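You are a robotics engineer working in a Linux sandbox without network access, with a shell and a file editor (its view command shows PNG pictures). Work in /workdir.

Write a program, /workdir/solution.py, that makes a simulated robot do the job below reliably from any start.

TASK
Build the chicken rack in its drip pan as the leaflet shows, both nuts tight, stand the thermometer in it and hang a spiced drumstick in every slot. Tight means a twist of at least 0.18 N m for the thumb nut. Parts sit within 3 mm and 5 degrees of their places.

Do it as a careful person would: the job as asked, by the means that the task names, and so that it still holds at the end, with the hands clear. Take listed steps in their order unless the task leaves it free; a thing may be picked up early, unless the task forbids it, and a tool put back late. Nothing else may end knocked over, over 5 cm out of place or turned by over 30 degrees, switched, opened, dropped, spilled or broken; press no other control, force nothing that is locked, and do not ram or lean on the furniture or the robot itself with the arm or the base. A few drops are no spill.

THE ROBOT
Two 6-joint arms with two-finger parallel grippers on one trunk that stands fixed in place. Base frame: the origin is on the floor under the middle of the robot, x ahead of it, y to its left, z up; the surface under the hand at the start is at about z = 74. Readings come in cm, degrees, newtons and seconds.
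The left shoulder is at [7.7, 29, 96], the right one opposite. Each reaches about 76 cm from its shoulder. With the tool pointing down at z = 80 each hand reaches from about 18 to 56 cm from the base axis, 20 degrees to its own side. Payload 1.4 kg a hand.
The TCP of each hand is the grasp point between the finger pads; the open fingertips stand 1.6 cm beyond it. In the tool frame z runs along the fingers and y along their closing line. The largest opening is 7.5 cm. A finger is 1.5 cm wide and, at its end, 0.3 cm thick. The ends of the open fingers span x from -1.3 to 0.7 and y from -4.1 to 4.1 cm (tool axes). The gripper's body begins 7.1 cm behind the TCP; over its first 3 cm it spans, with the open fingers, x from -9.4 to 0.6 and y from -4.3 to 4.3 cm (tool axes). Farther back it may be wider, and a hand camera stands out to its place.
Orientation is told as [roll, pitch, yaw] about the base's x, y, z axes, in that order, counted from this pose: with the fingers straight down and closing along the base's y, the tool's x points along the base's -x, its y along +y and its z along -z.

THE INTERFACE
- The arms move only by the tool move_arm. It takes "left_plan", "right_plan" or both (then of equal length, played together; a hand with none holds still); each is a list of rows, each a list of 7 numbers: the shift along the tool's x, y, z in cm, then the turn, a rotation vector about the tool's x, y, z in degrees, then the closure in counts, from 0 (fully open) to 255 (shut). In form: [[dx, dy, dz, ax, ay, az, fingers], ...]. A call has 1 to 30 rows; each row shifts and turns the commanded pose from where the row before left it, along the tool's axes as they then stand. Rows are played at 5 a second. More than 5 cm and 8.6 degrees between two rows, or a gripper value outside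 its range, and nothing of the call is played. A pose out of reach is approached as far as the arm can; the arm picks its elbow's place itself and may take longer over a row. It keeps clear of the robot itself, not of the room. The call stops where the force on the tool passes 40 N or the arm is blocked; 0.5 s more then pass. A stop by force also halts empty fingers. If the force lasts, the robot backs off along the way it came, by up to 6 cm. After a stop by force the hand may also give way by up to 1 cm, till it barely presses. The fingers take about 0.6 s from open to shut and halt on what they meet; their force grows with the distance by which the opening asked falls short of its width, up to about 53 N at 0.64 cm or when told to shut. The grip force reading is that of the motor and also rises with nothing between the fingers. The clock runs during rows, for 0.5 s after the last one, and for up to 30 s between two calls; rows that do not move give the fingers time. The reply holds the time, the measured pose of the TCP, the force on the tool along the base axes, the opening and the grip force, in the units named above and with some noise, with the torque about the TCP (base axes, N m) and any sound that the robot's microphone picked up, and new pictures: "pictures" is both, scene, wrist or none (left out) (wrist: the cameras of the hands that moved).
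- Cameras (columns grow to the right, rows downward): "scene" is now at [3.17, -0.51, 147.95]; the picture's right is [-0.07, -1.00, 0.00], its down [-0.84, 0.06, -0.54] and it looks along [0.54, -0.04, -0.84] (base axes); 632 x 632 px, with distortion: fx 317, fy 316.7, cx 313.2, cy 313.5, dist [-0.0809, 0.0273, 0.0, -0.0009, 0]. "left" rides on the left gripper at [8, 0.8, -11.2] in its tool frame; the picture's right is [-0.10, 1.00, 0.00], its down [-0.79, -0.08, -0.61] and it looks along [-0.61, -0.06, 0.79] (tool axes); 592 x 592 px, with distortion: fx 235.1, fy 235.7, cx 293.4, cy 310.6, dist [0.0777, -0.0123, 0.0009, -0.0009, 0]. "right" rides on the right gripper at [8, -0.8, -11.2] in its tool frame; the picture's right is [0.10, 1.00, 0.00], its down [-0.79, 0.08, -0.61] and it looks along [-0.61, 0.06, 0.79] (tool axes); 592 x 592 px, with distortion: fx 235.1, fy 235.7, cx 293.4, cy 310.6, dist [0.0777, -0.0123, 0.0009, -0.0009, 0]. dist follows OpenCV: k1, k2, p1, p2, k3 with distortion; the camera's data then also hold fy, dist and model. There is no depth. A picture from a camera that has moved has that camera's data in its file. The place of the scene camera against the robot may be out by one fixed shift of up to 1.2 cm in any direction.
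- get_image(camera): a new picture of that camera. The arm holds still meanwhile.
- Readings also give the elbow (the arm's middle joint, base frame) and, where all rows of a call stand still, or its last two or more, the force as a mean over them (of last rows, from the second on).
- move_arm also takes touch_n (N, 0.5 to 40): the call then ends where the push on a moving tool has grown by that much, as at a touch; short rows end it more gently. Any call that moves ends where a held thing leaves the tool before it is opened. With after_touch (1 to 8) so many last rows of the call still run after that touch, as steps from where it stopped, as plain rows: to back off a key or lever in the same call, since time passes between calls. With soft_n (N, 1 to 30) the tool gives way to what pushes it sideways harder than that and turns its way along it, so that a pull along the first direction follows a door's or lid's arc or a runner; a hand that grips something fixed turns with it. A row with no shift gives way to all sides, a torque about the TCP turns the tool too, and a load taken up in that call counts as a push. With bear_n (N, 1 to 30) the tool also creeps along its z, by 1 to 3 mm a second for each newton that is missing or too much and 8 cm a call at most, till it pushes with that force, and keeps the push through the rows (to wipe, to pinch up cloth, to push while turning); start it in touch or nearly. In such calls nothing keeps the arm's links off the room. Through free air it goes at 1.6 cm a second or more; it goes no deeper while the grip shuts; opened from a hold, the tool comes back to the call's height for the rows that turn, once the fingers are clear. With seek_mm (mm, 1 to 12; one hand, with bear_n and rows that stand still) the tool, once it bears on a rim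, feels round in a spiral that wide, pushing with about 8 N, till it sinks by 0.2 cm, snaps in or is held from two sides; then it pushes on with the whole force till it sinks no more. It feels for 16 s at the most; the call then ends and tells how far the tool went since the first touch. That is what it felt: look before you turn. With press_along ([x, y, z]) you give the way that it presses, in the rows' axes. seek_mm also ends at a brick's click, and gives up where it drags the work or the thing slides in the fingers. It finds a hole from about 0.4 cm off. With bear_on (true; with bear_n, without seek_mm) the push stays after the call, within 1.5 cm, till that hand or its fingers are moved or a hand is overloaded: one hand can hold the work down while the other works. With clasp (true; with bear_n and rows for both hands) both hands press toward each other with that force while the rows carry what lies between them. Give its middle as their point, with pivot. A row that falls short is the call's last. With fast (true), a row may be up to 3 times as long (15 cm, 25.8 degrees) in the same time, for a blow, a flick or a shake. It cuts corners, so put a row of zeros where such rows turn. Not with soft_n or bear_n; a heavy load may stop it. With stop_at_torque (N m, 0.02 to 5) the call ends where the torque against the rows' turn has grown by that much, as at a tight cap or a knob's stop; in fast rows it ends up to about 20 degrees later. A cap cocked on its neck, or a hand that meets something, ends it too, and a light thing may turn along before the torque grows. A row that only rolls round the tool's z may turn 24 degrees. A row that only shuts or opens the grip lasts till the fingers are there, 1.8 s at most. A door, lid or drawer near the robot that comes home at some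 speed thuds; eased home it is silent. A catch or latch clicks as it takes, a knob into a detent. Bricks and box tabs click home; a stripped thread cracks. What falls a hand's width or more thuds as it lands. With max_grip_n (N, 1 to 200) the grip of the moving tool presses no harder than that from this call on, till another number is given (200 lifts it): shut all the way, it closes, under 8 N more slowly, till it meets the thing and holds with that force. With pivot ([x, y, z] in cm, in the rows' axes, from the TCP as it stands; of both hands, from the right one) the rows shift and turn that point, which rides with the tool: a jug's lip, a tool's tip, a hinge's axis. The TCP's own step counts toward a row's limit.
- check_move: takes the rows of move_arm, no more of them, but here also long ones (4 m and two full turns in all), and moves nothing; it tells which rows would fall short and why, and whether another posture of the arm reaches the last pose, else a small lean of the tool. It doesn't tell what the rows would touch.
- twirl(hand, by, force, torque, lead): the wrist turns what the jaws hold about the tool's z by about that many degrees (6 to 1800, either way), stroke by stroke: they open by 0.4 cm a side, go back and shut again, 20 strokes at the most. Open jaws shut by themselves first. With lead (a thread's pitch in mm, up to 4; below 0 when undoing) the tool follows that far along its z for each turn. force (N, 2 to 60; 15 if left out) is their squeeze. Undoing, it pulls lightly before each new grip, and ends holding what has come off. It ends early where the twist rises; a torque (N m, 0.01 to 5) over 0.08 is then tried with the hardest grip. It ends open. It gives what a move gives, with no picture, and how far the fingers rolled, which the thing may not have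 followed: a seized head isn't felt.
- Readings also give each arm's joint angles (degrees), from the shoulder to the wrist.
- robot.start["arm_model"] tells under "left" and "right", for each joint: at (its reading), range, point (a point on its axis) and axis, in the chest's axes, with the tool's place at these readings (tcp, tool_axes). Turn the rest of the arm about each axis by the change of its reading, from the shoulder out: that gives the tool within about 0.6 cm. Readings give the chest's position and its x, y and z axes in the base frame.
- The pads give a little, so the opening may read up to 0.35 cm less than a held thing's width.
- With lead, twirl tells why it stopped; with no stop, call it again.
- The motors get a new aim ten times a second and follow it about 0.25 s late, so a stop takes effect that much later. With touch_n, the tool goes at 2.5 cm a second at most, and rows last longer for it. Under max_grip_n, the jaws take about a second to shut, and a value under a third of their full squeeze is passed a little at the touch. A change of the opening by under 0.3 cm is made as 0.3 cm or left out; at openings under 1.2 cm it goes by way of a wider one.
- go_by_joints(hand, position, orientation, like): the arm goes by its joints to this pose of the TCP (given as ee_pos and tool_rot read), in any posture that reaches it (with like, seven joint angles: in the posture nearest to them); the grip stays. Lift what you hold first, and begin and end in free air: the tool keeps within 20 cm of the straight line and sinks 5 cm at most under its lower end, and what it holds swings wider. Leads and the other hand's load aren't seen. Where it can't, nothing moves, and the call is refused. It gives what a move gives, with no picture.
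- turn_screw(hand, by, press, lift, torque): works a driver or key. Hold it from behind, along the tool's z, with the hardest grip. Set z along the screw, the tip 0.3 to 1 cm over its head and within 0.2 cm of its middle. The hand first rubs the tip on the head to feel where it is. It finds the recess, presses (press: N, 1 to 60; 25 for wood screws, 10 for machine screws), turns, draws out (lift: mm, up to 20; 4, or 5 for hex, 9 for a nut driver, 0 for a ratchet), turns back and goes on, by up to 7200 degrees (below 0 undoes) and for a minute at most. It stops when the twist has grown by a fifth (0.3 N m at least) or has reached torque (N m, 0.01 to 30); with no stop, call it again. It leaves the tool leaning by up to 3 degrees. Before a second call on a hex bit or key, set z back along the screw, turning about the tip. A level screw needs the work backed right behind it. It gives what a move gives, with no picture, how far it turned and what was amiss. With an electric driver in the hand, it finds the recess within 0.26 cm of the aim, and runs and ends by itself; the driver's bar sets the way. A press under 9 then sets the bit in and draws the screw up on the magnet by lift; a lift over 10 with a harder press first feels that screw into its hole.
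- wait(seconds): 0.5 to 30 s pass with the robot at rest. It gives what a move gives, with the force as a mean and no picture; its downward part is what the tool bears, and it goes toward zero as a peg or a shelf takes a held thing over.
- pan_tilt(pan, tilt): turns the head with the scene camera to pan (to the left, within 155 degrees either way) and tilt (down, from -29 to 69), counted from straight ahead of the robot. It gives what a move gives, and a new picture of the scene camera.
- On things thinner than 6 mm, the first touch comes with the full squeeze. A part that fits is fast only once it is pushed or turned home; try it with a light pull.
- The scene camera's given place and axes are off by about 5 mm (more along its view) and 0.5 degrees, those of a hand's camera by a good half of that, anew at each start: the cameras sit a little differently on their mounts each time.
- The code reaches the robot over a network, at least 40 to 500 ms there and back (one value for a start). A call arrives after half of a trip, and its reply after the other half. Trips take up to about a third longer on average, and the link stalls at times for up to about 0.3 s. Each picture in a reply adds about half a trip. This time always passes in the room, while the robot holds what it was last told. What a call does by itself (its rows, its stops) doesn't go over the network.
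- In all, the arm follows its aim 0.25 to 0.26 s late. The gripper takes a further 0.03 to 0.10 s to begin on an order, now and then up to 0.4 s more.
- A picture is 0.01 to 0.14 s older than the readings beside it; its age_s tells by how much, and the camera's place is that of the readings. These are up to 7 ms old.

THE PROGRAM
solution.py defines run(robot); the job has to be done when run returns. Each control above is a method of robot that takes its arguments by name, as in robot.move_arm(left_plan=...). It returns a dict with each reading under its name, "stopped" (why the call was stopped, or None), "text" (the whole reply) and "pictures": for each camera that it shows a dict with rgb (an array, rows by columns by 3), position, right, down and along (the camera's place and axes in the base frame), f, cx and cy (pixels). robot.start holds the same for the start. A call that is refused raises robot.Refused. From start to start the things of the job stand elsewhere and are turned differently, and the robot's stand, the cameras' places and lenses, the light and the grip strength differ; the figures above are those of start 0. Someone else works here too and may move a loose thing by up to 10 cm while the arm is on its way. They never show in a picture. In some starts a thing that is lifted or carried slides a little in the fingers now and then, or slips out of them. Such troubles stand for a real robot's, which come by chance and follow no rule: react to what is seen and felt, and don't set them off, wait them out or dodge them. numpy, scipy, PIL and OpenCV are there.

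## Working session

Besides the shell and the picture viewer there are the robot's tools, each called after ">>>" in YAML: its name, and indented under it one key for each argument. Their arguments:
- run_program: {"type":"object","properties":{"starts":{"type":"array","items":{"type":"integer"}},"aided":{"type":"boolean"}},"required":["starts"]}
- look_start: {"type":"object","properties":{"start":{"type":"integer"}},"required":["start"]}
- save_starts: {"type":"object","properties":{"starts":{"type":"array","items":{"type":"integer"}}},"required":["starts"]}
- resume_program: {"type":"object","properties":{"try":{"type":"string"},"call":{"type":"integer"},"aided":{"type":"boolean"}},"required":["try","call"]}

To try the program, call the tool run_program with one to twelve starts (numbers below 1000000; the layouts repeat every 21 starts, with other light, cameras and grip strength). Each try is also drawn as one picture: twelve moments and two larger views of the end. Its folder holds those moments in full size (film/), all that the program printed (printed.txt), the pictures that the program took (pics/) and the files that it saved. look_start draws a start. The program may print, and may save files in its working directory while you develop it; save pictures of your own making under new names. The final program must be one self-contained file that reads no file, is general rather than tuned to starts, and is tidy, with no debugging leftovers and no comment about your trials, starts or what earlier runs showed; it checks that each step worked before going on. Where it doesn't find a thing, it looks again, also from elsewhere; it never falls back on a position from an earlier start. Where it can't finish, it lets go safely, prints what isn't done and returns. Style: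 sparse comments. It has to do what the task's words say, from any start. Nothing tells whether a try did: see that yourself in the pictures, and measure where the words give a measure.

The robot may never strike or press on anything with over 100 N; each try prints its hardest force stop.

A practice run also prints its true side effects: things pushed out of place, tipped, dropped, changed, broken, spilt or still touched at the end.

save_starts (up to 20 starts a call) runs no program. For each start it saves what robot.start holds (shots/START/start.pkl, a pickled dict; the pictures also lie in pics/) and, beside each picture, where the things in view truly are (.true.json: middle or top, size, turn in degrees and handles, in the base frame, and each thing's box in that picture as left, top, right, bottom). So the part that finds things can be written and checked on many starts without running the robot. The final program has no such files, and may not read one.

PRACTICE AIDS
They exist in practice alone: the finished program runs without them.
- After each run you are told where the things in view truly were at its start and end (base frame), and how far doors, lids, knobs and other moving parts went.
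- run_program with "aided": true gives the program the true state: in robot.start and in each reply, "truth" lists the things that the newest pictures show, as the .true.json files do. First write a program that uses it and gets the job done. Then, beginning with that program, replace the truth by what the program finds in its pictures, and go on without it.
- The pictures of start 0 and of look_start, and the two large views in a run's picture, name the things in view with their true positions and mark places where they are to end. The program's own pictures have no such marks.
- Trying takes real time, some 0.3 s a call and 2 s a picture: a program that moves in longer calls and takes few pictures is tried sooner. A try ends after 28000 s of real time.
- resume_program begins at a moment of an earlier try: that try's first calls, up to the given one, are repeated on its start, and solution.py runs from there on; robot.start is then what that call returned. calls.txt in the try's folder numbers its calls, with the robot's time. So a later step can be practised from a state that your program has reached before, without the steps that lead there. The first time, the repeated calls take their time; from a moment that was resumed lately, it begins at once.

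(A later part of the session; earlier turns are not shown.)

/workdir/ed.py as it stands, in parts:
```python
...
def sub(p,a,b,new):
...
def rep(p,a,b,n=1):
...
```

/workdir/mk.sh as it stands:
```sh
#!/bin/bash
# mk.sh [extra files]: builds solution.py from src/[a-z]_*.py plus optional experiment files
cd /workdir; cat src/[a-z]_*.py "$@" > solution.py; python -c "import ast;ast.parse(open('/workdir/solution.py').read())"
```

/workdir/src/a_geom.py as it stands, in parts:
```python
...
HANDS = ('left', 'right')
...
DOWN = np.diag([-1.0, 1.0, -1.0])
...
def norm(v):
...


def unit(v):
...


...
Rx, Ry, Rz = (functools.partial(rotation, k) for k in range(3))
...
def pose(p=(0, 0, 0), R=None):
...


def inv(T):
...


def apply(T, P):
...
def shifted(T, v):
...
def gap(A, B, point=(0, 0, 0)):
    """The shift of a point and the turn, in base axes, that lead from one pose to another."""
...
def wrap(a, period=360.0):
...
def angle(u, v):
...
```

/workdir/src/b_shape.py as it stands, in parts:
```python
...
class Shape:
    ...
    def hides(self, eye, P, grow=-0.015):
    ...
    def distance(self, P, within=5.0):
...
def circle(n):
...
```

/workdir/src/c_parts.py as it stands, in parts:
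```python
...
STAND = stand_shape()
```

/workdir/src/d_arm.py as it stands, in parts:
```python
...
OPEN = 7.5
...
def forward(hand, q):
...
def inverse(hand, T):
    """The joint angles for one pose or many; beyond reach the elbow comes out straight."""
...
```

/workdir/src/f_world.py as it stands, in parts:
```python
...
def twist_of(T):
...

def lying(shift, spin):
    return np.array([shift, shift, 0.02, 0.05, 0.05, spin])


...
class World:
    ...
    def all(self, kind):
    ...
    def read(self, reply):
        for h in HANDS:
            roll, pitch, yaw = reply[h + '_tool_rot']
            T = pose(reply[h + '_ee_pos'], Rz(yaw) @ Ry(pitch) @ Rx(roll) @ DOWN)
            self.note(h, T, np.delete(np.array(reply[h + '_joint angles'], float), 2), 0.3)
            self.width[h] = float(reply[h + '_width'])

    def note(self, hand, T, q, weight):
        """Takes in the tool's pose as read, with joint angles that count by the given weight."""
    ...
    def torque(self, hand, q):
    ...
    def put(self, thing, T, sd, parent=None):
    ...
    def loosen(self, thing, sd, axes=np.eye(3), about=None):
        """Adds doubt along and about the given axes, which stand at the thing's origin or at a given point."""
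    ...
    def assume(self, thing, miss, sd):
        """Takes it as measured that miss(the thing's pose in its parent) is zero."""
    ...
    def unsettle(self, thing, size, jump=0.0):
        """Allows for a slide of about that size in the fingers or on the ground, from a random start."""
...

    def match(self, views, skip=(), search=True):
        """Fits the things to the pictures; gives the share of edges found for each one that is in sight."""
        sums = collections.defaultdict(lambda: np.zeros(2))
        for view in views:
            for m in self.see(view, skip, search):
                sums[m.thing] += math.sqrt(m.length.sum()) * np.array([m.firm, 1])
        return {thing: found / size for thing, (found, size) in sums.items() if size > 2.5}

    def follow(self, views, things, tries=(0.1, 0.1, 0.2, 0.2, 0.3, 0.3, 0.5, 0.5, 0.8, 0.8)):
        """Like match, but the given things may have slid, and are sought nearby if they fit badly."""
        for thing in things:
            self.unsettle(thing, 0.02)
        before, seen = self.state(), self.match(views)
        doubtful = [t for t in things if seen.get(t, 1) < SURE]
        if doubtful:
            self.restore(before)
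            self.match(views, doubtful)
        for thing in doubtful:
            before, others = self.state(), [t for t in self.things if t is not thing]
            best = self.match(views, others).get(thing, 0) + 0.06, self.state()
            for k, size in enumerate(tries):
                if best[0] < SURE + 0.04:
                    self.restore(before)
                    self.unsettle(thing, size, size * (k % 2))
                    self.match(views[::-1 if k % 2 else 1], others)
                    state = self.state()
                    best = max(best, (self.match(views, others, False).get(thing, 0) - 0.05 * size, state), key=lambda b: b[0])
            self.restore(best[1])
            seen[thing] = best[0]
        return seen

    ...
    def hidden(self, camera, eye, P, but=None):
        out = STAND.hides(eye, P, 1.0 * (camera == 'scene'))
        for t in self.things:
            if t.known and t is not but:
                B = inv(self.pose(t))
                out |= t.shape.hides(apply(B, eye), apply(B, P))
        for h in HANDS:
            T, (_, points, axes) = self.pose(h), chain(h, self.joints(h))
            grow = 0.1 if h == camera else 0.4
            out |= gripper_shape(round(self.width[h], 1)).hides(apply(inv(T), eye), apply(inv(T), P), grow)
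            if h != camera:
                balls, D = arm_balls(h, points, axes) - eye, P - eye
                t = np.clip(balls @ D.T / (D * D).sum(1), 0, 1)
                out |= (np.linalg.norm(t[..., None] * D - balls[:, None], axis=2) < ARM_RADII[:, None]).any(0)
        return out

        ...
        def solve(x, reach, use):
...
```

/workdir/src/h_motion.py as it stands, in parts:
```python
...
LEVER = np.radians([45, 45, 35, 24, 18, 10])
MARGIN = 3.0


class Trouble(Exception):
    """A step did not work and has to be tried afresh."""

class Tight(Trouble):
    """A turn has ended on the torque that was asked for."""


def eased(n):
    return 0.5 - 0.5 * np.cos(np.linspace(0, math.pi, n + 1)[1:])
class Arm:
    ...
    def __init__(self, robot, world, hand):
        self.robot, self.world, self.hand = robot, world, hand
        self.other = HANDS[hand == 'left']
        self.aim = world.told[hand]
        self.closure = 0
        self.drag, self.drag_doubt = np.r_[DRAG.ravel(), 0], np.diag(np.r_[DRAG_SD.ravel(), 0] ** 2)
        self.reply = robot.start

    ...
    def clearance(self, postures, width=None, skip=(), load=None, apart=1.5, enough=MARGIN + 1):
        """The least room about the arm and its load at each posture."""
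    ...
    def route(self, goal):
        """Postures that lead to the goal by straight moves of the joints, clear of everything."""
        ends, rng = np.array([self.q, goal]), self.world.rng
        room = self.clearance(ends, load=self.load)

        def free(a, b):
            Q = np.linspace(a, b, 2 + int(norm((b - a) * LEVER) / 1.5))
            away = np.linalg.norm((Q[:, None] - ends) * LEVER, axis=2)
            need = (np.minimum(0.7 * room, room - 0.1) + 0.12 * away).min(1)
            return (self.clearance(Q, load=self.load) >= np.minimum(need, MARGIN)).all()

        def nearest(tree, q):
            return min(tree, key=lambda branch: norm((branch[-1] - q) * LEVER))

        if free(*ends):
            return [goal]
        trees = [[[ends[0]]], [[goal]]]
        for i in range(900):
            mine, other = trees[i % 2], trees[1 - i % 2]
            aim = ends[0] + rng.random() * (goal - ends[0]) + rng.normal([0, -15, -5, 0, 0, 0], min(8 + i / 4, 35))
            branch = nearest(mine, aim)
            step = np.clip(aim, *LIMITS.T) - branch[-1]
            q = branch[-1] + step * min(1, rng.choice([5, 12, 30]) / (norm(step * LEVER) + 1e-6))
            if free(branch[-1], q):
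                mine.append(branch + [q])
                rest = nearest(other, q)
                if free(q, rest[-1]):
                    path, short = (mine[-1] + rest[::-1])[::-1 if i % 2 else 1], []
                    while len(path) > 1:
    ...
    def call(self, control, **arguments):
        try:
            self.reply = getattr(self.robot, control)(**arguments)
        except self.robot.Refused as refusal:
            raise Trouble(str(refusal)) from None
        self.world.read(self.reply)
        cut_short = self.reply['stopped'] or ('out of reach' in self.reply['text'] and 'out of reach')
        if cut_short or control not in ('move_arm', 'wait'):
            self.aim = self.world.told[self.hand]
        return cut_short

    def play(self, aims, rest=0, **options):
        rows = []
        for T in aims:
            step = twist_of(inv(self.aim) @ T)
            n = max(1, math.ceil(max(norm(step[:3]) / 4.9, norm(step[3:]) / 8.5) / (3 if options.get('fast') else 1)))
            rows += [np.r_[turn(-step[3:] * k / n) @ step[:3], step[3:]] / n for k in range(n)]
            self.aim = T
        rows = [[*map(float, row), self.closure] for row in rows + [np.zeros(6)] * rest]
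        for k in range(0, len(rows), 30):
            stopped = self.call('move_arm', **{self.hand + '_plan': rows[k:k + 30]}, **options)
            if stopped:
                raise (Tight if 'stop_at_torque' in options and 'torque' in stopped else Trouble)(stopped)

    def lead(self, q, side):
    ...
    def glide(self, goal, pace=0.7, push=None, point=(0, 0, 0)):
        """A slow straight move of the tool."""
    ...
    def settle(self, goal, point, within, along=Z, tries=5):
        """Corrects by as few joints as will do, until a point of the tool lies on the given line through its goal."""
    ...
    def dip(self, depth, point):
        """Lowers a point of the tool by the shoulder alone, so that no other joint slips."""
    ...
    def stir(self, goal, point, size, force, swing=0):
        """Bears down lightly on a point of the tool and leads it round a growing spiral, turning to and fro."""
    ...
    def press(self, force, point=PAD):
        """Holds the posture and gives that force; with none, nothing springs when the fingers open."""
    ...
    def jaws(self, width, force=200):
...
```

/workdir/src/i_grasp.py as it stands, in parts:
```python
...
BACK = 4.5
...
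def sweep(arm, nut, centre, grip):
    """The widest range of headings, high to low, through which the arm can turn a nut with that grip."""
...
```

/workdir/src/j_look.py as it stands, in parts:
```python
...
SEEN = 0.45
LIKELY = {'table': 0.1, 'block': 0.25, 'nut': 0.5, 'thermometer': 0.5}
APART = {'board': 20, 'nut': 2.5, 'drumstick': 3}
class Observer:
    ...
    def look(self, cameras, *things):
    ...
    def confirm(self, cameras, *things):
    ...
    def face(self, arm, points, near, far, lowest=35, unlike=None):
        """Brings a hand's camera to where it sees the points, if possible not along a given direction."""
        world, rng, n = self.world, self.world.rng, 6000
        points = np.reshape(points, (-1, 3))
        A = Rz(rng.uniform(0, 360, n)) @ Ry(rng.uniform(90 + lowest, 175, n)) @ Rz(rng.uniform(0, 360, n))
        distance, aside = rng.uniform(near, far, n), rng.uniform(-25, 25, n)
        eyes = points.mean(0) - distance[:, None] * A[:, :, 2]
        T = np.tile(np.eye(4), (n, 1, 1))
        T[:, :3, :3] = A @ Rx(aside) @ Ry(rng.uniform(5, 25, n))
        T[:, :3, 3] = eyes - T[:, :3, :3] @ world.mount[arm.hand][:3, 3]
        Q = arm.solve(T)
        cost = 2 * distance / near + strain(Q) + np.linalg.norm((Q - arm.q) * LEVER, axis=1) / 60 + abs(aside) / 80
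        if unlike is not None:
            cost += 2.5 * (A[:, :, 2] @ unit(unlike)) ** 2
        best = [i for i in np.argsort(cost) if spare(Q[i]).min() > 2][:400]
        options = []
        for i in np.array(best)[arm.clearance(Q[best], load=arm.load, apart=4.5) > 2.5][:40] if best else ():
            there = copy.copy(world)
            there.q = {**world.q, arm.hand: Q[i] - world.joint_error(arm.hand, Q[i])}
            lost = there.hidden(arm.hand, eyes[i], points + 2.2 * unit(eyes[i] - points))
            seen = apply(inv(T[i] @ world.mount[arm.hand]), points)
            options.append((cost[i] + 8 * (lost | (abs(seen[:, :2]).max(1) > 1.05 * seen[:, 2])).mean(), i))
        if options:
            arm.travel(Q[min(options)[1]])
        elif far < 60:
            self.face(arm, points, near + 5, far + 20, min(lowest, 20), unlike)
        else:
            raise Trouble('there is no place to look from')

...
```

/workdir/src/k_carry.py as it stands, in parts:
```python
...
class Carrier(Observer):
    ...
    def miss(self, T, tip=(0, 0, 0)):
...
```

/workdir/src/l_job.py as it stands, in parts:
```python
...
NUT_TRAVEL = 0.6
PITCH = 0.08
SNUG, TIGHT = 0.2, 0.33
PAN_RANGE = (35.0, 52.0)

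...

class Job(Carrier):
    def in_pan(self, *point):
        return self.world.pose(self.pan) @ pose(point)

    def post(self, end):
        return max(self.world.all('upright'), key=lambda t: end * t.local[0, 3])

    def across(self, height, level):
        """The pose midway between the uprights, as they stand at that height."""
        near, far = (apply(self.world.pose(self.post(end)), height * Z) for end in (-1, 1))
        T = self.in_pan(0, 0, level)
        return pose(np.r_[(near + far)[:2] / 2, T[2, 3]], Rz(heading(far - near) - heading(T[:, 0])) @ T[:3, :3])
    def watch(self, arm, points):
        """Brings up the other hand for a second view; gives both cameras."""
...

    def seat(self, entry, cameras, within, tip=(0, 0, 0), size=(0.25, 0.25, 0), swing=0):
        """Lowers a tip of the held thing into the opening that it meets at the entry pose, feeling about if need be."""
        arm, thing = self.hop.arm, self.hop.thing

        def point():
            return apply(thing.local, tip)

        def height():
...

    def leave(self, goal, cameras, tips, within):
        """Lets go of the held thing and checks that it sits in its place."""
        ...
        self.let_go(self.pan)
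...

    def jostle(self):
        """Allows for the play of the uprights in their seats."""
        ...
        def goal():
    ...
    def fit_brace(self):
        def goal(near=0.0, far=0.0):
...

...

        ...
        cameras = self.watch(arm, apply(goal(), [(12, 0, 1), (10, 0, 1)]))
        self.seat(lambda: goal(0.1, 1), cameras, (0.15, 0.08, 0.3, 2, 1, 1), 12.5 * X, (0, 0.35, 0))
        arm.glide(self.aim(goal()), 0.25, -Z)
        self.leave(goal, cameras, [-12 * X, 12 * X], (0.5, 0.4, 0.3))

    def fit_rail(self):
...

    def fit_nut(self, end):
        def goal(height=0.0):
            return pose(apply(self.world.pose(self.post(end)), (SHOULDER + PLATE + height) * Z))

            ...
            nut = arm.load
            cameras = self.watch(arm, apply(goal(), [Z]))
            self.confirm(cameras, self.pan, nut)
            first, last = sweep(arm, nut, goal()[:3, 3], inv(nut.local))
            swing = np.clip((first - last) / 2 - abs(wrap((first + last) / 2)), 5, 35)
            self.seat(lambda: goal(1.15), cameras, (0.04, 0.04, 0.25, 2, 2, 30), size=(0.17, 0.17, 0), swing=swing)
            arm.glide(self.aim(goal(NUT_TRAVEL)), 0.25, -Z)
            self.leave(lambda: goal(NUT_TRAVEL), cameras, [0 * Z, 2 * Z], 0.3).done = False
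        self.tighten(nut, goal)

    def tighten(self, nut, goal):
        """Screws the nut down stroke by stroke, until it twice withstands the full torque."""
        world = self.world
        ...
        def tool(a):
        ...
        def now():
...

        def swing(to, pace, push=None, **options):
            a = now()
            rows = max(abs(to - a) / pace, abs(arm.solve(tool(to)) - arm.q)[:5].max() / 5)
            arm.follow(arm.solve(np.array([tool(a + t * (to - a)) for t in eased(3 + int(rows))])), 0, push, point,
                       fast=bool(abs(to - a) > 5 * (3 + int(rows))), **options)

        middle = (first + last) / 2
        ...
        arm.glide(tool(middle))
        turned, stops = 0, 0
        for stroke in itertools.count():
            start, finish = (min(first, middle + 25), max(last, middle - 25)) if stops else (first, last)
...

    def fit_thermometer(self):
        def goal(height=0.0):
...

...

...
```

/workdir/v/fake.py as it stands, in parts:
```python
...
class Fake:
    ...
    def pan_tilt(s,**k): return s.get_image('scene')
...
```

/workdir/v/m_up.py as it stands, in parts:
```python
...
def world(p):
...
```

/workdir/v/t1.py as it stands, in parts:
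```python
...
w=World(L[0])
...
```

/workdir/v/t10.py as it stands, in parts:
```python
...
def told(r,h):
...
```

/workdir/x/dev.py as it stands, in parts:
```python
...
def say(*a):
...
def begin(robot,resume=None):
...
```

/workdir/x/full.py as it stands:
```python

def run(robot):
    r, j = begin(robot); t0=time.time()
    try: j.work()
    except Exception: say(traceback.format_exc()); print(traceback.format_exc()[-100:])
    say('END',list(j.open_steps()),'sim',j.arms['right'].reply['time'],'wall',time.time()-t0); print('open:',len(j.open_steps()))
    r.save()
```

```bash
cd /workdir; cat > x/e9.py <<'E'

def run(robot):
    r, j = begin(robot); w = j.world; a = j.arms['right']; h = 'right'
    def probe(name):
        A = a.aim; q0 = inverse(h, A); F = A @ inv(forward(h, q0)); out = []
        for s in (1, -1, 1, -1):
            a.play([F @ forward(h, q0 - 3 * s)] * 3 + [F @ forward(h, q0 - 3 * s * (1 - t)) for t in eased(6)], 2)
            out.append(q0 - inverse(h, w.told[h]))
        print(name, np.mean(out, 0), (out[0] - out[1]) / 2)
    def joints_to(T):
        M = T[:3, :3] @ DOWN.T
        rot = [math.degrees(v) for v in (math.atan2(M[2, 1], M[2, 2]), -math.asin(M[2, 0]), math.atan2(M[1, 0], M[0, 0]))]
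        t0 = a.reply['time']
        try: a.call('go_by_joints', hand=h, position=[float(v) for v in T[:3, 3]], orientation=rot, like=a.reply[h + '_joint angles'])
        except Trouble as e: print('refused', e)
        print('  went', a.reply['time'] - t0, inverse(h, T) - inverse(h, w.told[h]), [l for l in a.reply['text'].split('\n') if not l.startswith(('left', 'right', 'time', 'chest', 'head'))])
        a.aim = T
    probe('start'); A = a.aim; q0 = inverse(h, A)
    for s in (1, -1):
        a.play([forward(h, q0 + 4 * s)] * 2, 1); joints_to(A); probe('from %d' % s)
    a.play([forward(h, q0 + 4)] * 2, 1); joints_to(w.told[h]); probe('same')
E
./mk.sh x/dev.py x/e9.py
```

```text
(no output)
```

>>> run_program:
  starts: [13]
  aided: true

```text
start 13: the program ran to its end; ended at 57 s after 22 calls; force stops 0; side effects: none; picture: runs/028_start13/film.png
truly, at the start (base frame, cm): drip pan middle [48.9, -3.3, 75.0], turned -90.0 degrees; rack upright middle [33.9, -43.8, 82.2], turned -93.0 degrees; rack upright middle [39.0, -43.0, 82.2], turned -94.0 degrees; cross brace middle [44.3, 44.1, 74.6], turned -85.0 degrees; slotted rail middle [47.8, 33.7, 75.0], turned -90.0 degrees; oven thermometer middle [66.1, -52.1, 75.8], turned -152.0 degrees; spiced drumstick middle [34.7, 16.6, 76.5], turned -174.0 degrees; spiced drumstick middle [41.7, 17.4, 76.5], turned -174.0 degrees; spiced drumstick middle [48.6, 18.2, 76.5], turned -174.0 degrees; spiced drumstick middle [55.6, 19.0, 76.5], turned -174.0 degrees; spiced drumstick middle [62.5, 19.8, 76.5], turned -174.0 degrees; spiced drumstick middle [37.4, -24.7, 76.5], turned 2.0 degrees; spiced drumstick middle [44.4, -24.5, 76.5], turned 2.0 degrees; spiced drumstick middle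 [51.4, -24.3, 76.5], turned 2.0 degrees; spiced drumstick middle [58.4, -24.1, 76.5], turned 2.0 degrees; spiced drumstick middle [65.4, -23.8, 76.5], turned 2.0 degrees
truly, at the end (base frame, cm): drip pan middle [48.9, -3.3, 75.0], turned -90.0 degrees; rack upright middle [33.9, -43.8, 82.2], turned -93.0 degrees; rack upright middle [39.0, -43.0, 82.2], turned -94.0 degrees; cross brace middle [44.3, 44.1, 74.6], turned -85.0 degrees; slotted rail middle [47.8, 33.7, 75.0], turned -90.0 degrees; oven thermometer middle [66.1, -52.1, 75.8], turned -152.0 degrees; spiced drumstick middle [34.7, 16.6, 76.5], turned -174.0 degrees; spiced drumstick middle [41.7, 17.4, 76.5], turned -174.0 degrees; spiced drumstick middle [48.6, 18.2, 76.5], turned -174.0 degrees; spiced drumstick middle [55.6, 19.0, 76.5], turned -174.0 degrees; spiced drumstick middle [62.5, 19.8, 76.5], turned -174.0 degrees; spiced drumstick middle [37.4, -24.7, 76.5], turned 2.0 degrees; spiced drumstick middle [44.4, -24.5, 76.5], turned 2.0 degrees; spiced drumstick middle [51.4, -24.3, 76.5], turned 2.0 degrees; spiced drumstick middle [58.4, -24.1, 76.5], turned 2.0 degrees; spiced drumstick middle [65.4, -23.8, 76.5], turned 2.0 degrees
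start [ 0.08 -0.24  0.1  -0.19  0.05 -0.03] [0.51 1.16 0.87 0.54 0.69 0.64]
  went 0.9000000000000004 [-0.42 -1.64 -0.88 -1.35 -1.26 -1.22] []
from 1 [ 0.07 -0.17 -0.11  0.03  0.07 -0.01] [0.46 1.18 0.59 0.67 0.54 0.64]
  went 1.0 [0.38 0.96 0.73 1.24 1.27 1.25] []
from -1 [-0.04 -0.21  0.05 -0.06  0.06 -0.09] [0.51 1.13 0.59 0.72 0.72 0.63]
  went 0.8999999999999986 [ 0.01  0.03  0.04 -0.06 -0.    0.01] []
same [-0.09 -0.21 -0.05 -0.02  0.14 -0.14] [0.58 1.13 0.68 0.73 0.62 0.75]
```

```bash
cd /workdir; cat ed.py; mkdir -p old/r27 && cp src/* old/r27/; cat > /tmp/e1.py <<'E'
exec(open('/workdir/ed.py').read())
rep('h','''class Tight(Trouble):
    """A turn has ended on the torque that was asked for."""


''','')
rep('h','''        self.closure = 0
''','''        self.adrift = False
        self.closure = 0
''')
rep('h','''        cut_short = self.reply['stopped'] or ('out of reach' in self.reply['text'] and 'out of reach')
        if cut_short or control not in ('move_arm', 'wait'):
            self.aim = self.world.told[self.hand]
        return cut_short

    def play(self, aims, rest=0, **options):
        rows = []
''','''        return self.reply['stopped'] or ('out of reach' in self.reply['text'] and 'out of reach')

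    def rebase(self):
        """After a stop the commanded pose is not known, so it is set anew to the pose as read."""
        position, orientation, joints = (self.reply[self.hand + key] for key in ('_ee_pos', '_tool_rot', '_joint angles'))
        aim = tool_pose(self.reply, self.hand)
        with contextlib.suppress(Trouble):
            self.adrift = self.call('go_by_joints', hand=self.hand, position=position, orientation=orientation, like=joints)
            self.aim = aim

    def play(self, aims, rest=0, **options):
        if self.adrift and aims:
            self.rebase()
        rows, before = [], self.aim
''')
rep('h','''            step = twist_of(inv(self.aim) @ T)
''','''            step, before = twist_of(inv(before) @ T), T
''')
rep('h','''            self.aim = T
        rows = [[*map(float, row), self.closure] for row in rows + [np.zeros(6)] * rest]
        for k in range(0, len(rows), 30):
            stopped = self.call('move_arm', **{self.hand + '_plan': rows[k:k + 30]}, **options)
            if stopped:
                raise (Tight if 'stop_at_torque' in options and 'torque' in stopped else Trouble)(stopped)
''','''        rows += [np.zeros(6)] * rest
        for k in range(0, len(rows), 30):
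            plan = [[*map(float, row), self.closure] for row in rows[k:k + 30]]
            stopped = self.call('move_arm', **{self.hand + '_plan': plan}, **options)
            if stopped:
                self.aim, self.adrift = tool_pose(self.reply, self.hand), True
                raise Trouble(stopped)
            self.aim = functools.reduce(np.matmul, map(twist, rows[k:k + 30]), self.aim)
''')
rep('f','''def lying(shift, spin):''','''def tool_pose(reply, hand):
    roll, pitch, yaw = reply[hand + '_tool_rot']
    return pose(reply[hand + '_ee_pos'], Rz(yaw) @ Ry(pitch) @ Rx(roll) @ DOWN)


def lying(shift, spin):''')
rep('f','''            roll, pitch, yaw = reply[h + '_tool_rot']
            T = pose(reply[h + '_ee_pos'], Rz(yaw) @ Ry(pitch) @ Rx(roll) @ DOWN)
            self.note(h, T, np.delete''','''            self.note(h, tool_pose(reply, h), np.delete''')
# route
rep('h','''        room = self.clearance(ends, load=self.load)

        def free(a, b):
            Q = np.linspace(a, b, 2 + int(norm((b - a) * LEVER) / 1.5))
            away = np.linalg.norm((Q[:, None] - ends) * LEVER, axis=2)
            need = (np.minimum(0.7 * room, room - 0.1) + 0.12 * away).min(1)
            return (self.clearance(Q, load=self.load) >= np.minimum(need, MARGIN)).all()
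''','''        room, ups, care = self.clearance(ends, load=self.load), forward(self.hand, ends)[:, 2, :3], 1.0

        def free(a, b):
            Q = np.linspace(a, b, 2 + int(norm((b - a) * LEVER) / 1.5))
            if self.load and cdist(forward(self.hand, Q)[:, 2, :3], ups).sum(1).max() > norm(ups[0] - ups[1]) + SWAY / care:
                return False
            away = np.linalg.norm((Q[:, None] - ends) * LEVER, axis=2)
            need = (np.minimum(0.7 * room, room - 0.1) + 0.12 * care * away).min(1)
            return (self.clearance(Q, load=self.load) >= np.minimum(need, MARGIN * care)).all()
''')
rep('h','''        for i in range(900):
            mine, other = trees[i % 2], trees[1 - i % 2]
            aim = ends[0] + rng.random() * (goal - ends[0]) + rng.normal([0, -15, -5, 0, 0, 0], min(8 + i / 4, 35))
''','''        for i in range(2500):
            mine, other, care = trees[i % 2], trees[1 - i % 2], 1 / (1 + i / 1200)
            aim = ends[0] + rng.random() * (goal - ends[0]) + rng.normal([0, -15, -5, 0, 0, 0], 8 + i % 121 / 4)
''')
rep('h','MARGIN = 3.0\n','MARGIN = 3.0\nSWAY = 1.0\n')
# overlap penalty
rep('f','''                    best = max(best, (self.match(views, others, False).get(thing, 0) - 0.05 * size, state), key=lambda b: b[0])
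''','''                    score = self.match(views, others, False).get(thing, 0) - 0.05 * size - 0.7 * max(self.overlap(thing) - sunk, 0)
                    best = max(best, (score, state), key=lambda b: b[0])
''')
rep('f','''            for k, size in enumerate(tries):
''','''            sunk = self.overlap(thing) + 0.05
            for k, size in enumerate(tries):
''')
rep('f','''    def match(self, views, skip=(), search=True):''','''    def overlap(self, thing):
        """How deep the edges of a thing lie in other things."""
        P = apply(self.pose(thing), thing.shape.edges[:, :3])
        others = [t for t in self.things if t.known and thing not in (t, t.parent)]
        return -min(t.shape.distance(apply(inv(self.pose(t)), P), np.zeros(len(P))).min(initial=0) for t in others)

    def match(self, views, skip=(), search=True):''')
rep('f','''        out = STAND.hides(eye, P, 1.0 * (camera == 'scene'))
        for t in self.things:
            if t.known and t is not but:
                B = inv(self.pose(t))
                out |= t.shape.hides(apply(B, eye), apply(B, P))
        for h in HANDS:
''','''        out = self.behind_robot(camera, eye, P)
        for t in self.things:
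            if t.known and t is not but:
                B = inv(self.pose(t))
                out |= t.shape.hides(apply(B, eye), apply(B, P))
        return out

    def behind_robot(self, camera, eye, P):
        out = STAND.hides(eye, P, 1.0 * (camera == 'scene'))
        for h in HANDS:
''')
rep('j','''            lost = there.hidden(arm.hand, eyes[i], points + 2.2 * unit(eyes[i] - points))
''','''            lost = there.hidden(arm.hand, eyes[i], points + 2.2 * unit(eyes[i] - points))
            lost |= there.behind_robot(arm.hand, eyes[i], points)
''')
rep('j',"> 2.5][:40] if best","> 2.5][:90] if best")
rep('j',"'nut': 0.5,","'nut': 0.4,")
E
python /tmp/e1.py; sed -n 1,25p src/a_geom.py; grep -n "def distance" -A22 src/b_shape.py
```

```text
def _p(p):
    import glob
    return glob.glob('/workdir/src/%s_*.py'%p)[0] if len(p)==1 else p
def sub(p,a,b,new):
    p=_p(p); s=open(p).read(); i=s.index(a); j=s.index(b,i+1) if b else len(s); open(p,'w').write(s[:i]+new+s[j:])
def rep(p,a,b,n=1):
    p=_p(p); s=open(p).read(); assert s.count(a)==n or (n==0 and a in s),(a,s.count(a)); open(p,'w').write(s.replace(a,b))
import collections
import copy
import functools
import itertools
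import math

import cv2
import numpy as np
from scipy.linalg import block_diag
from scipy.spatial import ConvexHull
from scipy.spatial.distance import cdist

TABLE = 74.0
HANDS = ('left', 'right')
SIDE = {'left': 1, 'right': -1}
X, Y, Z = np.eye(3)
DOWN = np.diag([-1.0, 1.0, -1.0])


# ---------------------------------------------------------------- geometry (cm, degrees)

def norm(v):
    return float(np.linalg.norm(v))


122:    def distance(self, P, within=5.0):
123-        best = np.zeros(len(P)) + within
124-        close = np.flatnonzero(np.maximum(self.low - P, P - self.high).max(1) < best)
125-        for planes, middle, radius, _ in self.solids if len(close) else ():
126-            near = close[np.linalg.norm(P[close] - middle, axis=1) < radius + best[close]]
127-            if len(near):
128-                best[near] = np.minimum(best[near], (P[near] @ planes[:, :3].T + planes[:, 3]).max(1))
129-        return best
130-
131-
132-def circle(n):
133-    t = (np.arange(n) + 0.5) * 2 * math.pi / n
134-    return np.c_[np.cos(t), np.sin(t), np.zeros(n)]
135-
136-
137-def rectangle(x0, x1, y0, y1):
138-    x0, x1, y0, y1 = *sorted((x0, x1)), *sorted((y0, y1))
139-    return [(x0, y0), (x1, y0), (x1, y1), (x0, y1)]
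140-
141-
142-def arc(x, y, r, a0, a1, n=3):
143-    return [(x + r * math.cos(a), y + r * math.sin(a)) for a in np.radians(np.linspace(a0, a1, n + 1))]
144-
```

```bash
cd /workdir; cat > /tmp/e2.py <<'E'
exec(open('/workdir/ed.py').read())
rep('a','import copy\n','import contextlib\nimport copy\n')
rep('l','''PITCH = 0.08
SNUG, TIGHT = 0.2, 0.33
''','''PITCH = 0.1
FREE_TURN = 0.88 * 360 * NUT_TRAVEL / PITCH
SNUG, ENOUGH, TIGHT = 0.1, 0.23, 0.33
''')
sub('l','    def seat(self','    def leave(self','''    def descent(self, tip):
        """The line along which a tip of the held thing goes down: that of the shoulder alone, if it is steep enough."""
        rates = self.hop.arm.rates(apply(self.hop.thing.local, tip))[:3, 1]
        return rates / rates[2] if angle(rates / rates[2], Z) < 17 else Z

    def level(self, T, tip):
        """Takes a tip of the held thing up or down to its height in that pose; it may touch."""
        arm, point = self.hop.arm, apply(self.hop.thing.local, tip)
        if self.descent(tip) is Z:
            arm.glide(self.aim(T), 0.25, 0 * Z, point)
        else:
            arm.dip(self.miss(T, tip)[2], point)

    def hover(self, entry, aside, cameras, within, tip):
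        """Sets a tip of the held thing just over its place in the entry pose, or a little aside."""
        arm, thing, line = self.hop.arm, self.hop.thing, self.descent(tip)

        def place():
            return shifted(entry(), aside + 0.45 * line)

        if self.miss(place(), tip)[2] > 0:
            arm.glide(self.aim(place()), point=apply(thing.local, tip))
        else:
            self.level(place(), tip)
        for _ in range(3):
            self.confirm(cameras, self.pan, thing)
            say('  over', self.miss(place(), tip))  # DEV
            if arm.settle(self.aim(place()), apply(thing.local, tip), within, line) < 2.5:
                break

    def seat(self, entry, cameras, within, tip=(0, 0, 0), size=(0.25, 0.25, 0), swing=0):
        """Lowers a tip of the held thing into the opening that it meets at the entry pose, feeling about if need be."""
        arm, thing = self.hop.arm, self.hop.thing

        def height():
            return self.miss(entry(), tip)[2]

        for attempt in range(7):
            self.hover(entry, 0.06 * math.sqrt(attempt) * (Rz(137 * attempt) @ X) * np.sign(size), cameras, within, tip)
            for k in range(2):
                if height() > -0.35:
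                    self.level(shifted(entry(), -0.55 * Z), tip)
                    say('  down', self.miss(entry(), tip), arm.force, self.descent(tip))  # DEV
                if height() > -0.2 and not k and (swing or attempt % 2 or self.descent(tip) is Z or not size[0]):
                    here = self.aim(shifted(entry(), (height() - 0.05) * Z))
                    arm.stir(here, apply(thing.local, tip), size, 0.6 + 0.1 * attempt, swing)
                    say('  stir', self.miss(entry(), tip), arm.force)  # DEV
            if height() < -0.3:
                self.confirm(cameras, self.pan, thing)
                say('  seen', self.miss(entry(), tip))  # DEV
                if height() < -0.25 and norm(self.miss(entry(), tip)[:2]) < 0.45:
                    return
        raise Trouble('the %s did not go in' % thing.kind)

''')
rep('l','''        self.seat(lambda: goal(0.1, 1), cameras, (0.15, 0.08, 0.3, 2, 1, 1), 12.5 * X, (0, 0.35, 0))
        arm.glide(self.aim(goal()), 0.25, -Z)
        self.leave(goal, cameras, [-12 * X, 12 * X], (0.5, 0.4, 0.3))
''','''        self.hover(lambda: goal(0, 1), 0 * Z, cameras, (0.3, 0.15, 0.5, 2, 1.5, 1), 12.5 * X)
        arm.glide(self.aim(goal(0.1, 0.3)), 0.25, 0 * Z)

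        # Loose between the fingers and led from side to side, it drops into its cradles.
        arm.jaws(arm.width + 0.5)
        for y in (0.6, -0.6, 0):
            arm.glide(self.aim(goal(0.2, 0.2) @ pose(y * Y)), 0.15, 0 * Z)
        self.world.put(arm.load, goal(), lying(0.1, 0.3), self.pan)
        self.leave(goal, cameras, [-12 * X, 12 * X], (0.6, 0.35, 0.75))
''')
rep('l','''            self.confirm(cameras, self.pan, nut)
            first, last = sweep(arm, nut, goal()[:3, 3], inv(nut.local))
            swing = np.clip((first - last) / 2 - abs(wrap((first + last) / 2)), 5, 35)
            self.seat(lambda: goal(1.15), cameras, (0.04, 0.04, 0.25, 2, 2, 30), size=(0.17, 0.17, 0), swing=swing)
            arm.glide(self.aim(goal(NUT_TRAVEL)), 0.25, -Z)
''','''            self.confirm(cameras, self.pan, nut)
            top = 1.08 + self.feel_stud(lambda: goal(1.15), cameras)
            first, last = sweep(arm, nut, goal()[:3, 3], inv(nut.local))
            swing = np.clip((first - last) / 2 - abs(wrap((first + last) / 2)), 5, 35)
            self.seat(lambda: goal(top), cameras, (0.04, 0.04, 0.25, 2, 2, 30), size=(0.17, 0.17, 0), swing=swing)
            self.level(goal(top - 0.7), 0 * Z)
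            say('  home', self.miss(goal(top)), arm.force)  # DEV
            self.turned = 0
''')
rep('l',"cameras = self.watch(arm, apply(goal(), [Z]))","cameras = self.watch(arm, apply(self.world.pose(nut), np.r_[1.5 * circle(6) + 0.7 * Z, [-0.5 * Z, -2.5 * Z]]))")
rep('l','''    def fit_nut(self, end):
''','''    def feel_stud(self, entry, cameras):
        """Rests the held nut on the stud, beside its hole; gives its height there."""
        arm, nut = self.hop.arm, self.hop.thing
        self.hover(entry, 0.4 * Y, cameras, (0.15, 0.1, 0.3, 2, 2, 30), 0 * Z)
        for _ in range(2):
            self.level(shifted(entry(), 0.4 * Y - 0.55 * Z), 0 * Z)
        say('  felt', self.miss(entry()), arm.force)  # DEV
        if self.miss(entry())[2] < -0.42:
            return 0
        self.world.unsettle(nut, 0.08)
        self.world.assume(nut, lambda T: gap(entry(), arm.tool @ T)[2:3], [0.05])
        self.confirm(cameras, self.pan, nut)
        say('  felt', self.miss(entry()), arm.force)  # DEV
        return self.miss(entry())[2]

    def fit_nut(self, end):
''')
rep('l','''class Job(Carrier):
''','''class Job(Carrier):
    turned = FREE_TURN

''')
rep('l','until it twice withstands the full torque.','until the torque is well above what it was while it ran free.')
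rep('l','''        def swing(to, pace, push=None, **options):
            a = now()
            rows = max(abs(to - a) / pace, abs(arm.solve(tool(to)) - arm.q)[:5].max() / 5)
            arm.follow(arm.solve(np.array([tool(a + t * (to - a)) for t in eased(3 + int(rows))])), 0, push, point,
                       fast=bool(abs(to - a) > 5 * (3 + int(rows))), **options)
''','''        def swing(to, rest=0, push=None):
            a = now()
            rows = 3 + int(max(abs(to - a) / 14, abs(arm.solve(tool(to)) - arm.q)[:5].max() / 5))
            arm.follow(arm.solve(np.array([tool(a + t * (to - a)) for t in eased(rows)])), rest, push, point,
                       fast=bool(abs(to - a) > 5 * rows))
            return a - now()

        def tight():
            return torques[-1] > TIGHT or sum(torque > ENOUGH for torque in torques[-9:]) > 4

        def screw():
            step = 8 if torques[-1] > SNUG else max(22, FREE_TURN - 1.5 * (first - last) - 100 - self.turned)
            step = max(swing(max(last, now() - step), 2, -Z), 4)
            self.turned += step
            nut.local = shifted(nut.local, -np.clip(gap(goal(), world.pose(nut))[2], 0, PITCH * step / 360) * Z)
            reading = arm.reply[arm.hand + '_ft_torque'][2]
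            if self.turned < FREE_TURN and reading < 2 * TIGHT:
                idle.append((now(), reading))
            else:
                torques.append(reading - np.median([r for _, r in sorted(idle, key=lambda i: abs(i[0] - now()))[:3]] or 0.05))
            say('  stroke %.0f at %.0f sum %.0f' % (step, now(), self.turned), 'h %.2f' % gap(goal(), world.pose(nut))[2], gap(tool(now()), arm.tool, point)[:5], arm.force, arm.reply[arm.hand + '_ft_torque'], arm.width, '%.2f' % torques[-1])  # DEV
''')
sub('l','        turned, stops = 0, 0\n','    def fit_thermometer','''        idle, torques = [], [0]
        for stroke in itertools.count():
            swing(first)
            if stroke % 4 == 0:
                world.loosen(nut, (0.02, 0.02, 0.05, 0, 0, 0))
                self.look([arm.hand], self.pan)
                stud = apply(inv(world.pose(self.pan)), goal()[:3, 3])
                world.assume(nut, lambda T: [*T[:2, 2], *(T[:2, 3] - stud[:2])], [0.005, 0.005, 0.03, 0.03])
            arm.settle(tool(first), point, (0.15, 0.15, 0.15, 2, 2, 10))
            arm.jaws(0, 200 if self.turned + first - last > FREE_TURN else 30)
            if not 2.4 < arm.width < 3.2:
                nut.lost = True
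                raise Trouble('the fingers missed the nut')
            while now() > last + 5 and not tight() and self.turned < most:
                screw()
            arm.closure = round(255 * (1 - opening / OPEN))
            arm.press(0 * Z, point)
            if tight() or self.turned >= most:
                break
        say('TIGHT', '%.0f' % self.turned, '%.2f' % torques[-1], stroke)  # DEV
        arm.glide(shifted(arm.tool, BACK * unit(Z - arm.tool[:3, 2])))
        self.jostle()
        self.confirm([arm.hand], self.pan, nut)
        if not tight() or gap(goal(), world.pose(nut))[2] > 0.25:
            raise Trouble('the nut is not tight')
        nut.done = True

''')
rep('l','        idle, torques = [], [0]\n','        idle, torques, most = [], [0], max(self.turned, FREE_TURN) + 1200\n')
E
python /tmp/e2.py; cat v/fake.py
```

```text
# kinematic stand-in for the robot, to catch coding errors
import sys,pickle,importlib.util,numpy as np,time,glob
from scipy.spatial.transform import Rotation as Rot
import os; os.makedirs('/tmp/fake',exist_ok=True); os.chdir('/tmp/fake')
sp=importlib.util.spec_from_file_location('s','/workdir/solution.py'); S=importlib.util.module_from_spec(sp); sys.modules['s']=S; sp.loader.exec_module(S)
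class Fake:
    class Refused(Exception): pass
    def __init__(s,start):
        s.start=start; s.r=dict(start); w=S.World(start); s.T=dict(w.told); s.C=dict(w.told); s.mount=w.mount; s.n=0; s.rows=0; s.k=0; s.r['time']=0
    def move_arm(s,**kw):
        s.n+=1; stop=None
        for h in S.HANDS:
            for row in kw.get(h+'_plan',[]):
                assert max(S.norm(row[:3])/5,S.norm(row[3:6])/8.6)<=(3 if kw.get('fast') else 1); s.rows+=1
                s.C[h]=s.C[h]@S.twist(np.array(row[:6])); s.T[h]=s.C[h]; s.r[h+'_width']=7.5*(1-row[6]/255) if row[6]<255 else S.HOP.grip.width if hasattr(S,'HOP') else 2.7
            T=s.T[h]; s.r[h+'_ee_pos']=T[:3,3]; s.r[h+'_tool_rot']=Rot.from_matrix(T[:3,:3]@S.DOWN).as_euler('xyz',degrees=True); s.r[h+'_joint angles']=np.insert(S.inverse(h,T),2,0)
        if 'stop_at_torque' in kw: s.k+=1; stop='torque' if s.k%8 in (6,7,0) else None
        if np.random.rand()<BAD: stop='random stop'
        s.r['time']=round(s.n*.8+s.rows*.2)
        return {**s.r,'pictures':{},'stopped':stop,'text':'time'}
    def pan_tilt(s,**k): return s.get_image('scene')
    def get_image(s,camera):
        p=dict(s.start['pictures'][camera])
        if camera!='scene': C=s.T[camera]@s.mount[camera]; p.update(position=C[:3,3],right=C[:3,0],down=C[:3,1],along=C[:3,2])
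        return {'pictures':{camera:p}}
if __name__=='__main__':
    BAD=float(sys.argv[2]) if len(sys.argv)>2 else 0
    f=Fake(pickle.load(open('/workdir/shots/%s/start.pkl'%sys.argv[1],'rb'))); t=time.time()
    S.World.match=S.World.see=lambda w,v,*a,**k:{t:1. for t in w.things}
    take=S.Carrier.take; fo=S.Arm.follow; S.force_torque=lambda *a:np.zeros(6)
    def fo2(a,*x,**k): a.drag[:]=0; fo(a,*x,**k)
    S.Arm.follow=fo2
    def take2(s,hop,*a,**k): S.HOP=hop; return take(s,hop,*a,**k)
    S.Carrier.take=take2
    D=pickle.load(open(sorted(glob.glob(f'/workdir/runs/026_start{sys.argv[1]}/ck*.pkl'))[0],'rb'))['things']
    S.find=lambda w,V,thing,*a,**k:[(1,w.pose(thing))] if a[2:] else [(1,d['local']) for d in D if d['kind']==thing.kind]
    S.run(f); print(f.n,f.rows,time.time()-t)
```

```bash
cd /workdir; python - <<'E'
exec(open('/workdir/ed.py').read())
rep('l',"            arm.press(0 * Z, point)\n","            arm.follow([arm.q], 1, 0 * Z)\n")
rep('v/fake.py',"        if 'stop_at_torque' in kw: s.k+=1; stop='torque' if s.k%8 in (6,7,0) else None\n","        for h in S.HANDS: s.r[h+'_ft_torque']=[0,0,max(0,S.JOB.turned-2150)*.01 if hasattr(S,'JOB') else 0]\n")
rep('v/fake.py',"S.HOP=hop;","S.HOP=hop; S.JOB=s;")
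rep('v/fake.py',"    def pan_tilt(","    def go_by_joints(s,**k): return {**s.r,'pictures':{},'stopped':None,'text':'time'}\n    def pan_tilt(")
E
./mk.sh x/dev.py x/full.py; cat v/py; time v/py v/fake.py 7; cd /tmp/fake; grep -E "TROUBLE|TIGHT|END|Error|TURN" dbg.txt | cut -c1-200
```

```text
#!/bin/bash
ulimit -v 2500000; export OMP_NUM_THREADS=1 OPENBLAS_NUM_THREADS=1 OPENCV_FOR_THREADS_NUM=1; exec timeout ${T:-400} python -u "$@"
open: 0
570 4827 42.966625452041626
 215 TURN right 524 296 0.00011459665254114654
 296 TIGHT 2208 0.50 9
 341 TURN right 444 340 40.00000000013661
 461 TIGHT 2192 0.34 21
 775 END [] sim 1213 wall 42.92446732521057
real	0m43.680s
user	0m43.469s
sys	0m0.120s
```

```bash
cd /workdir; rm -rf runs/00* runs/01[0-9]*
```

```text
(no output)
```

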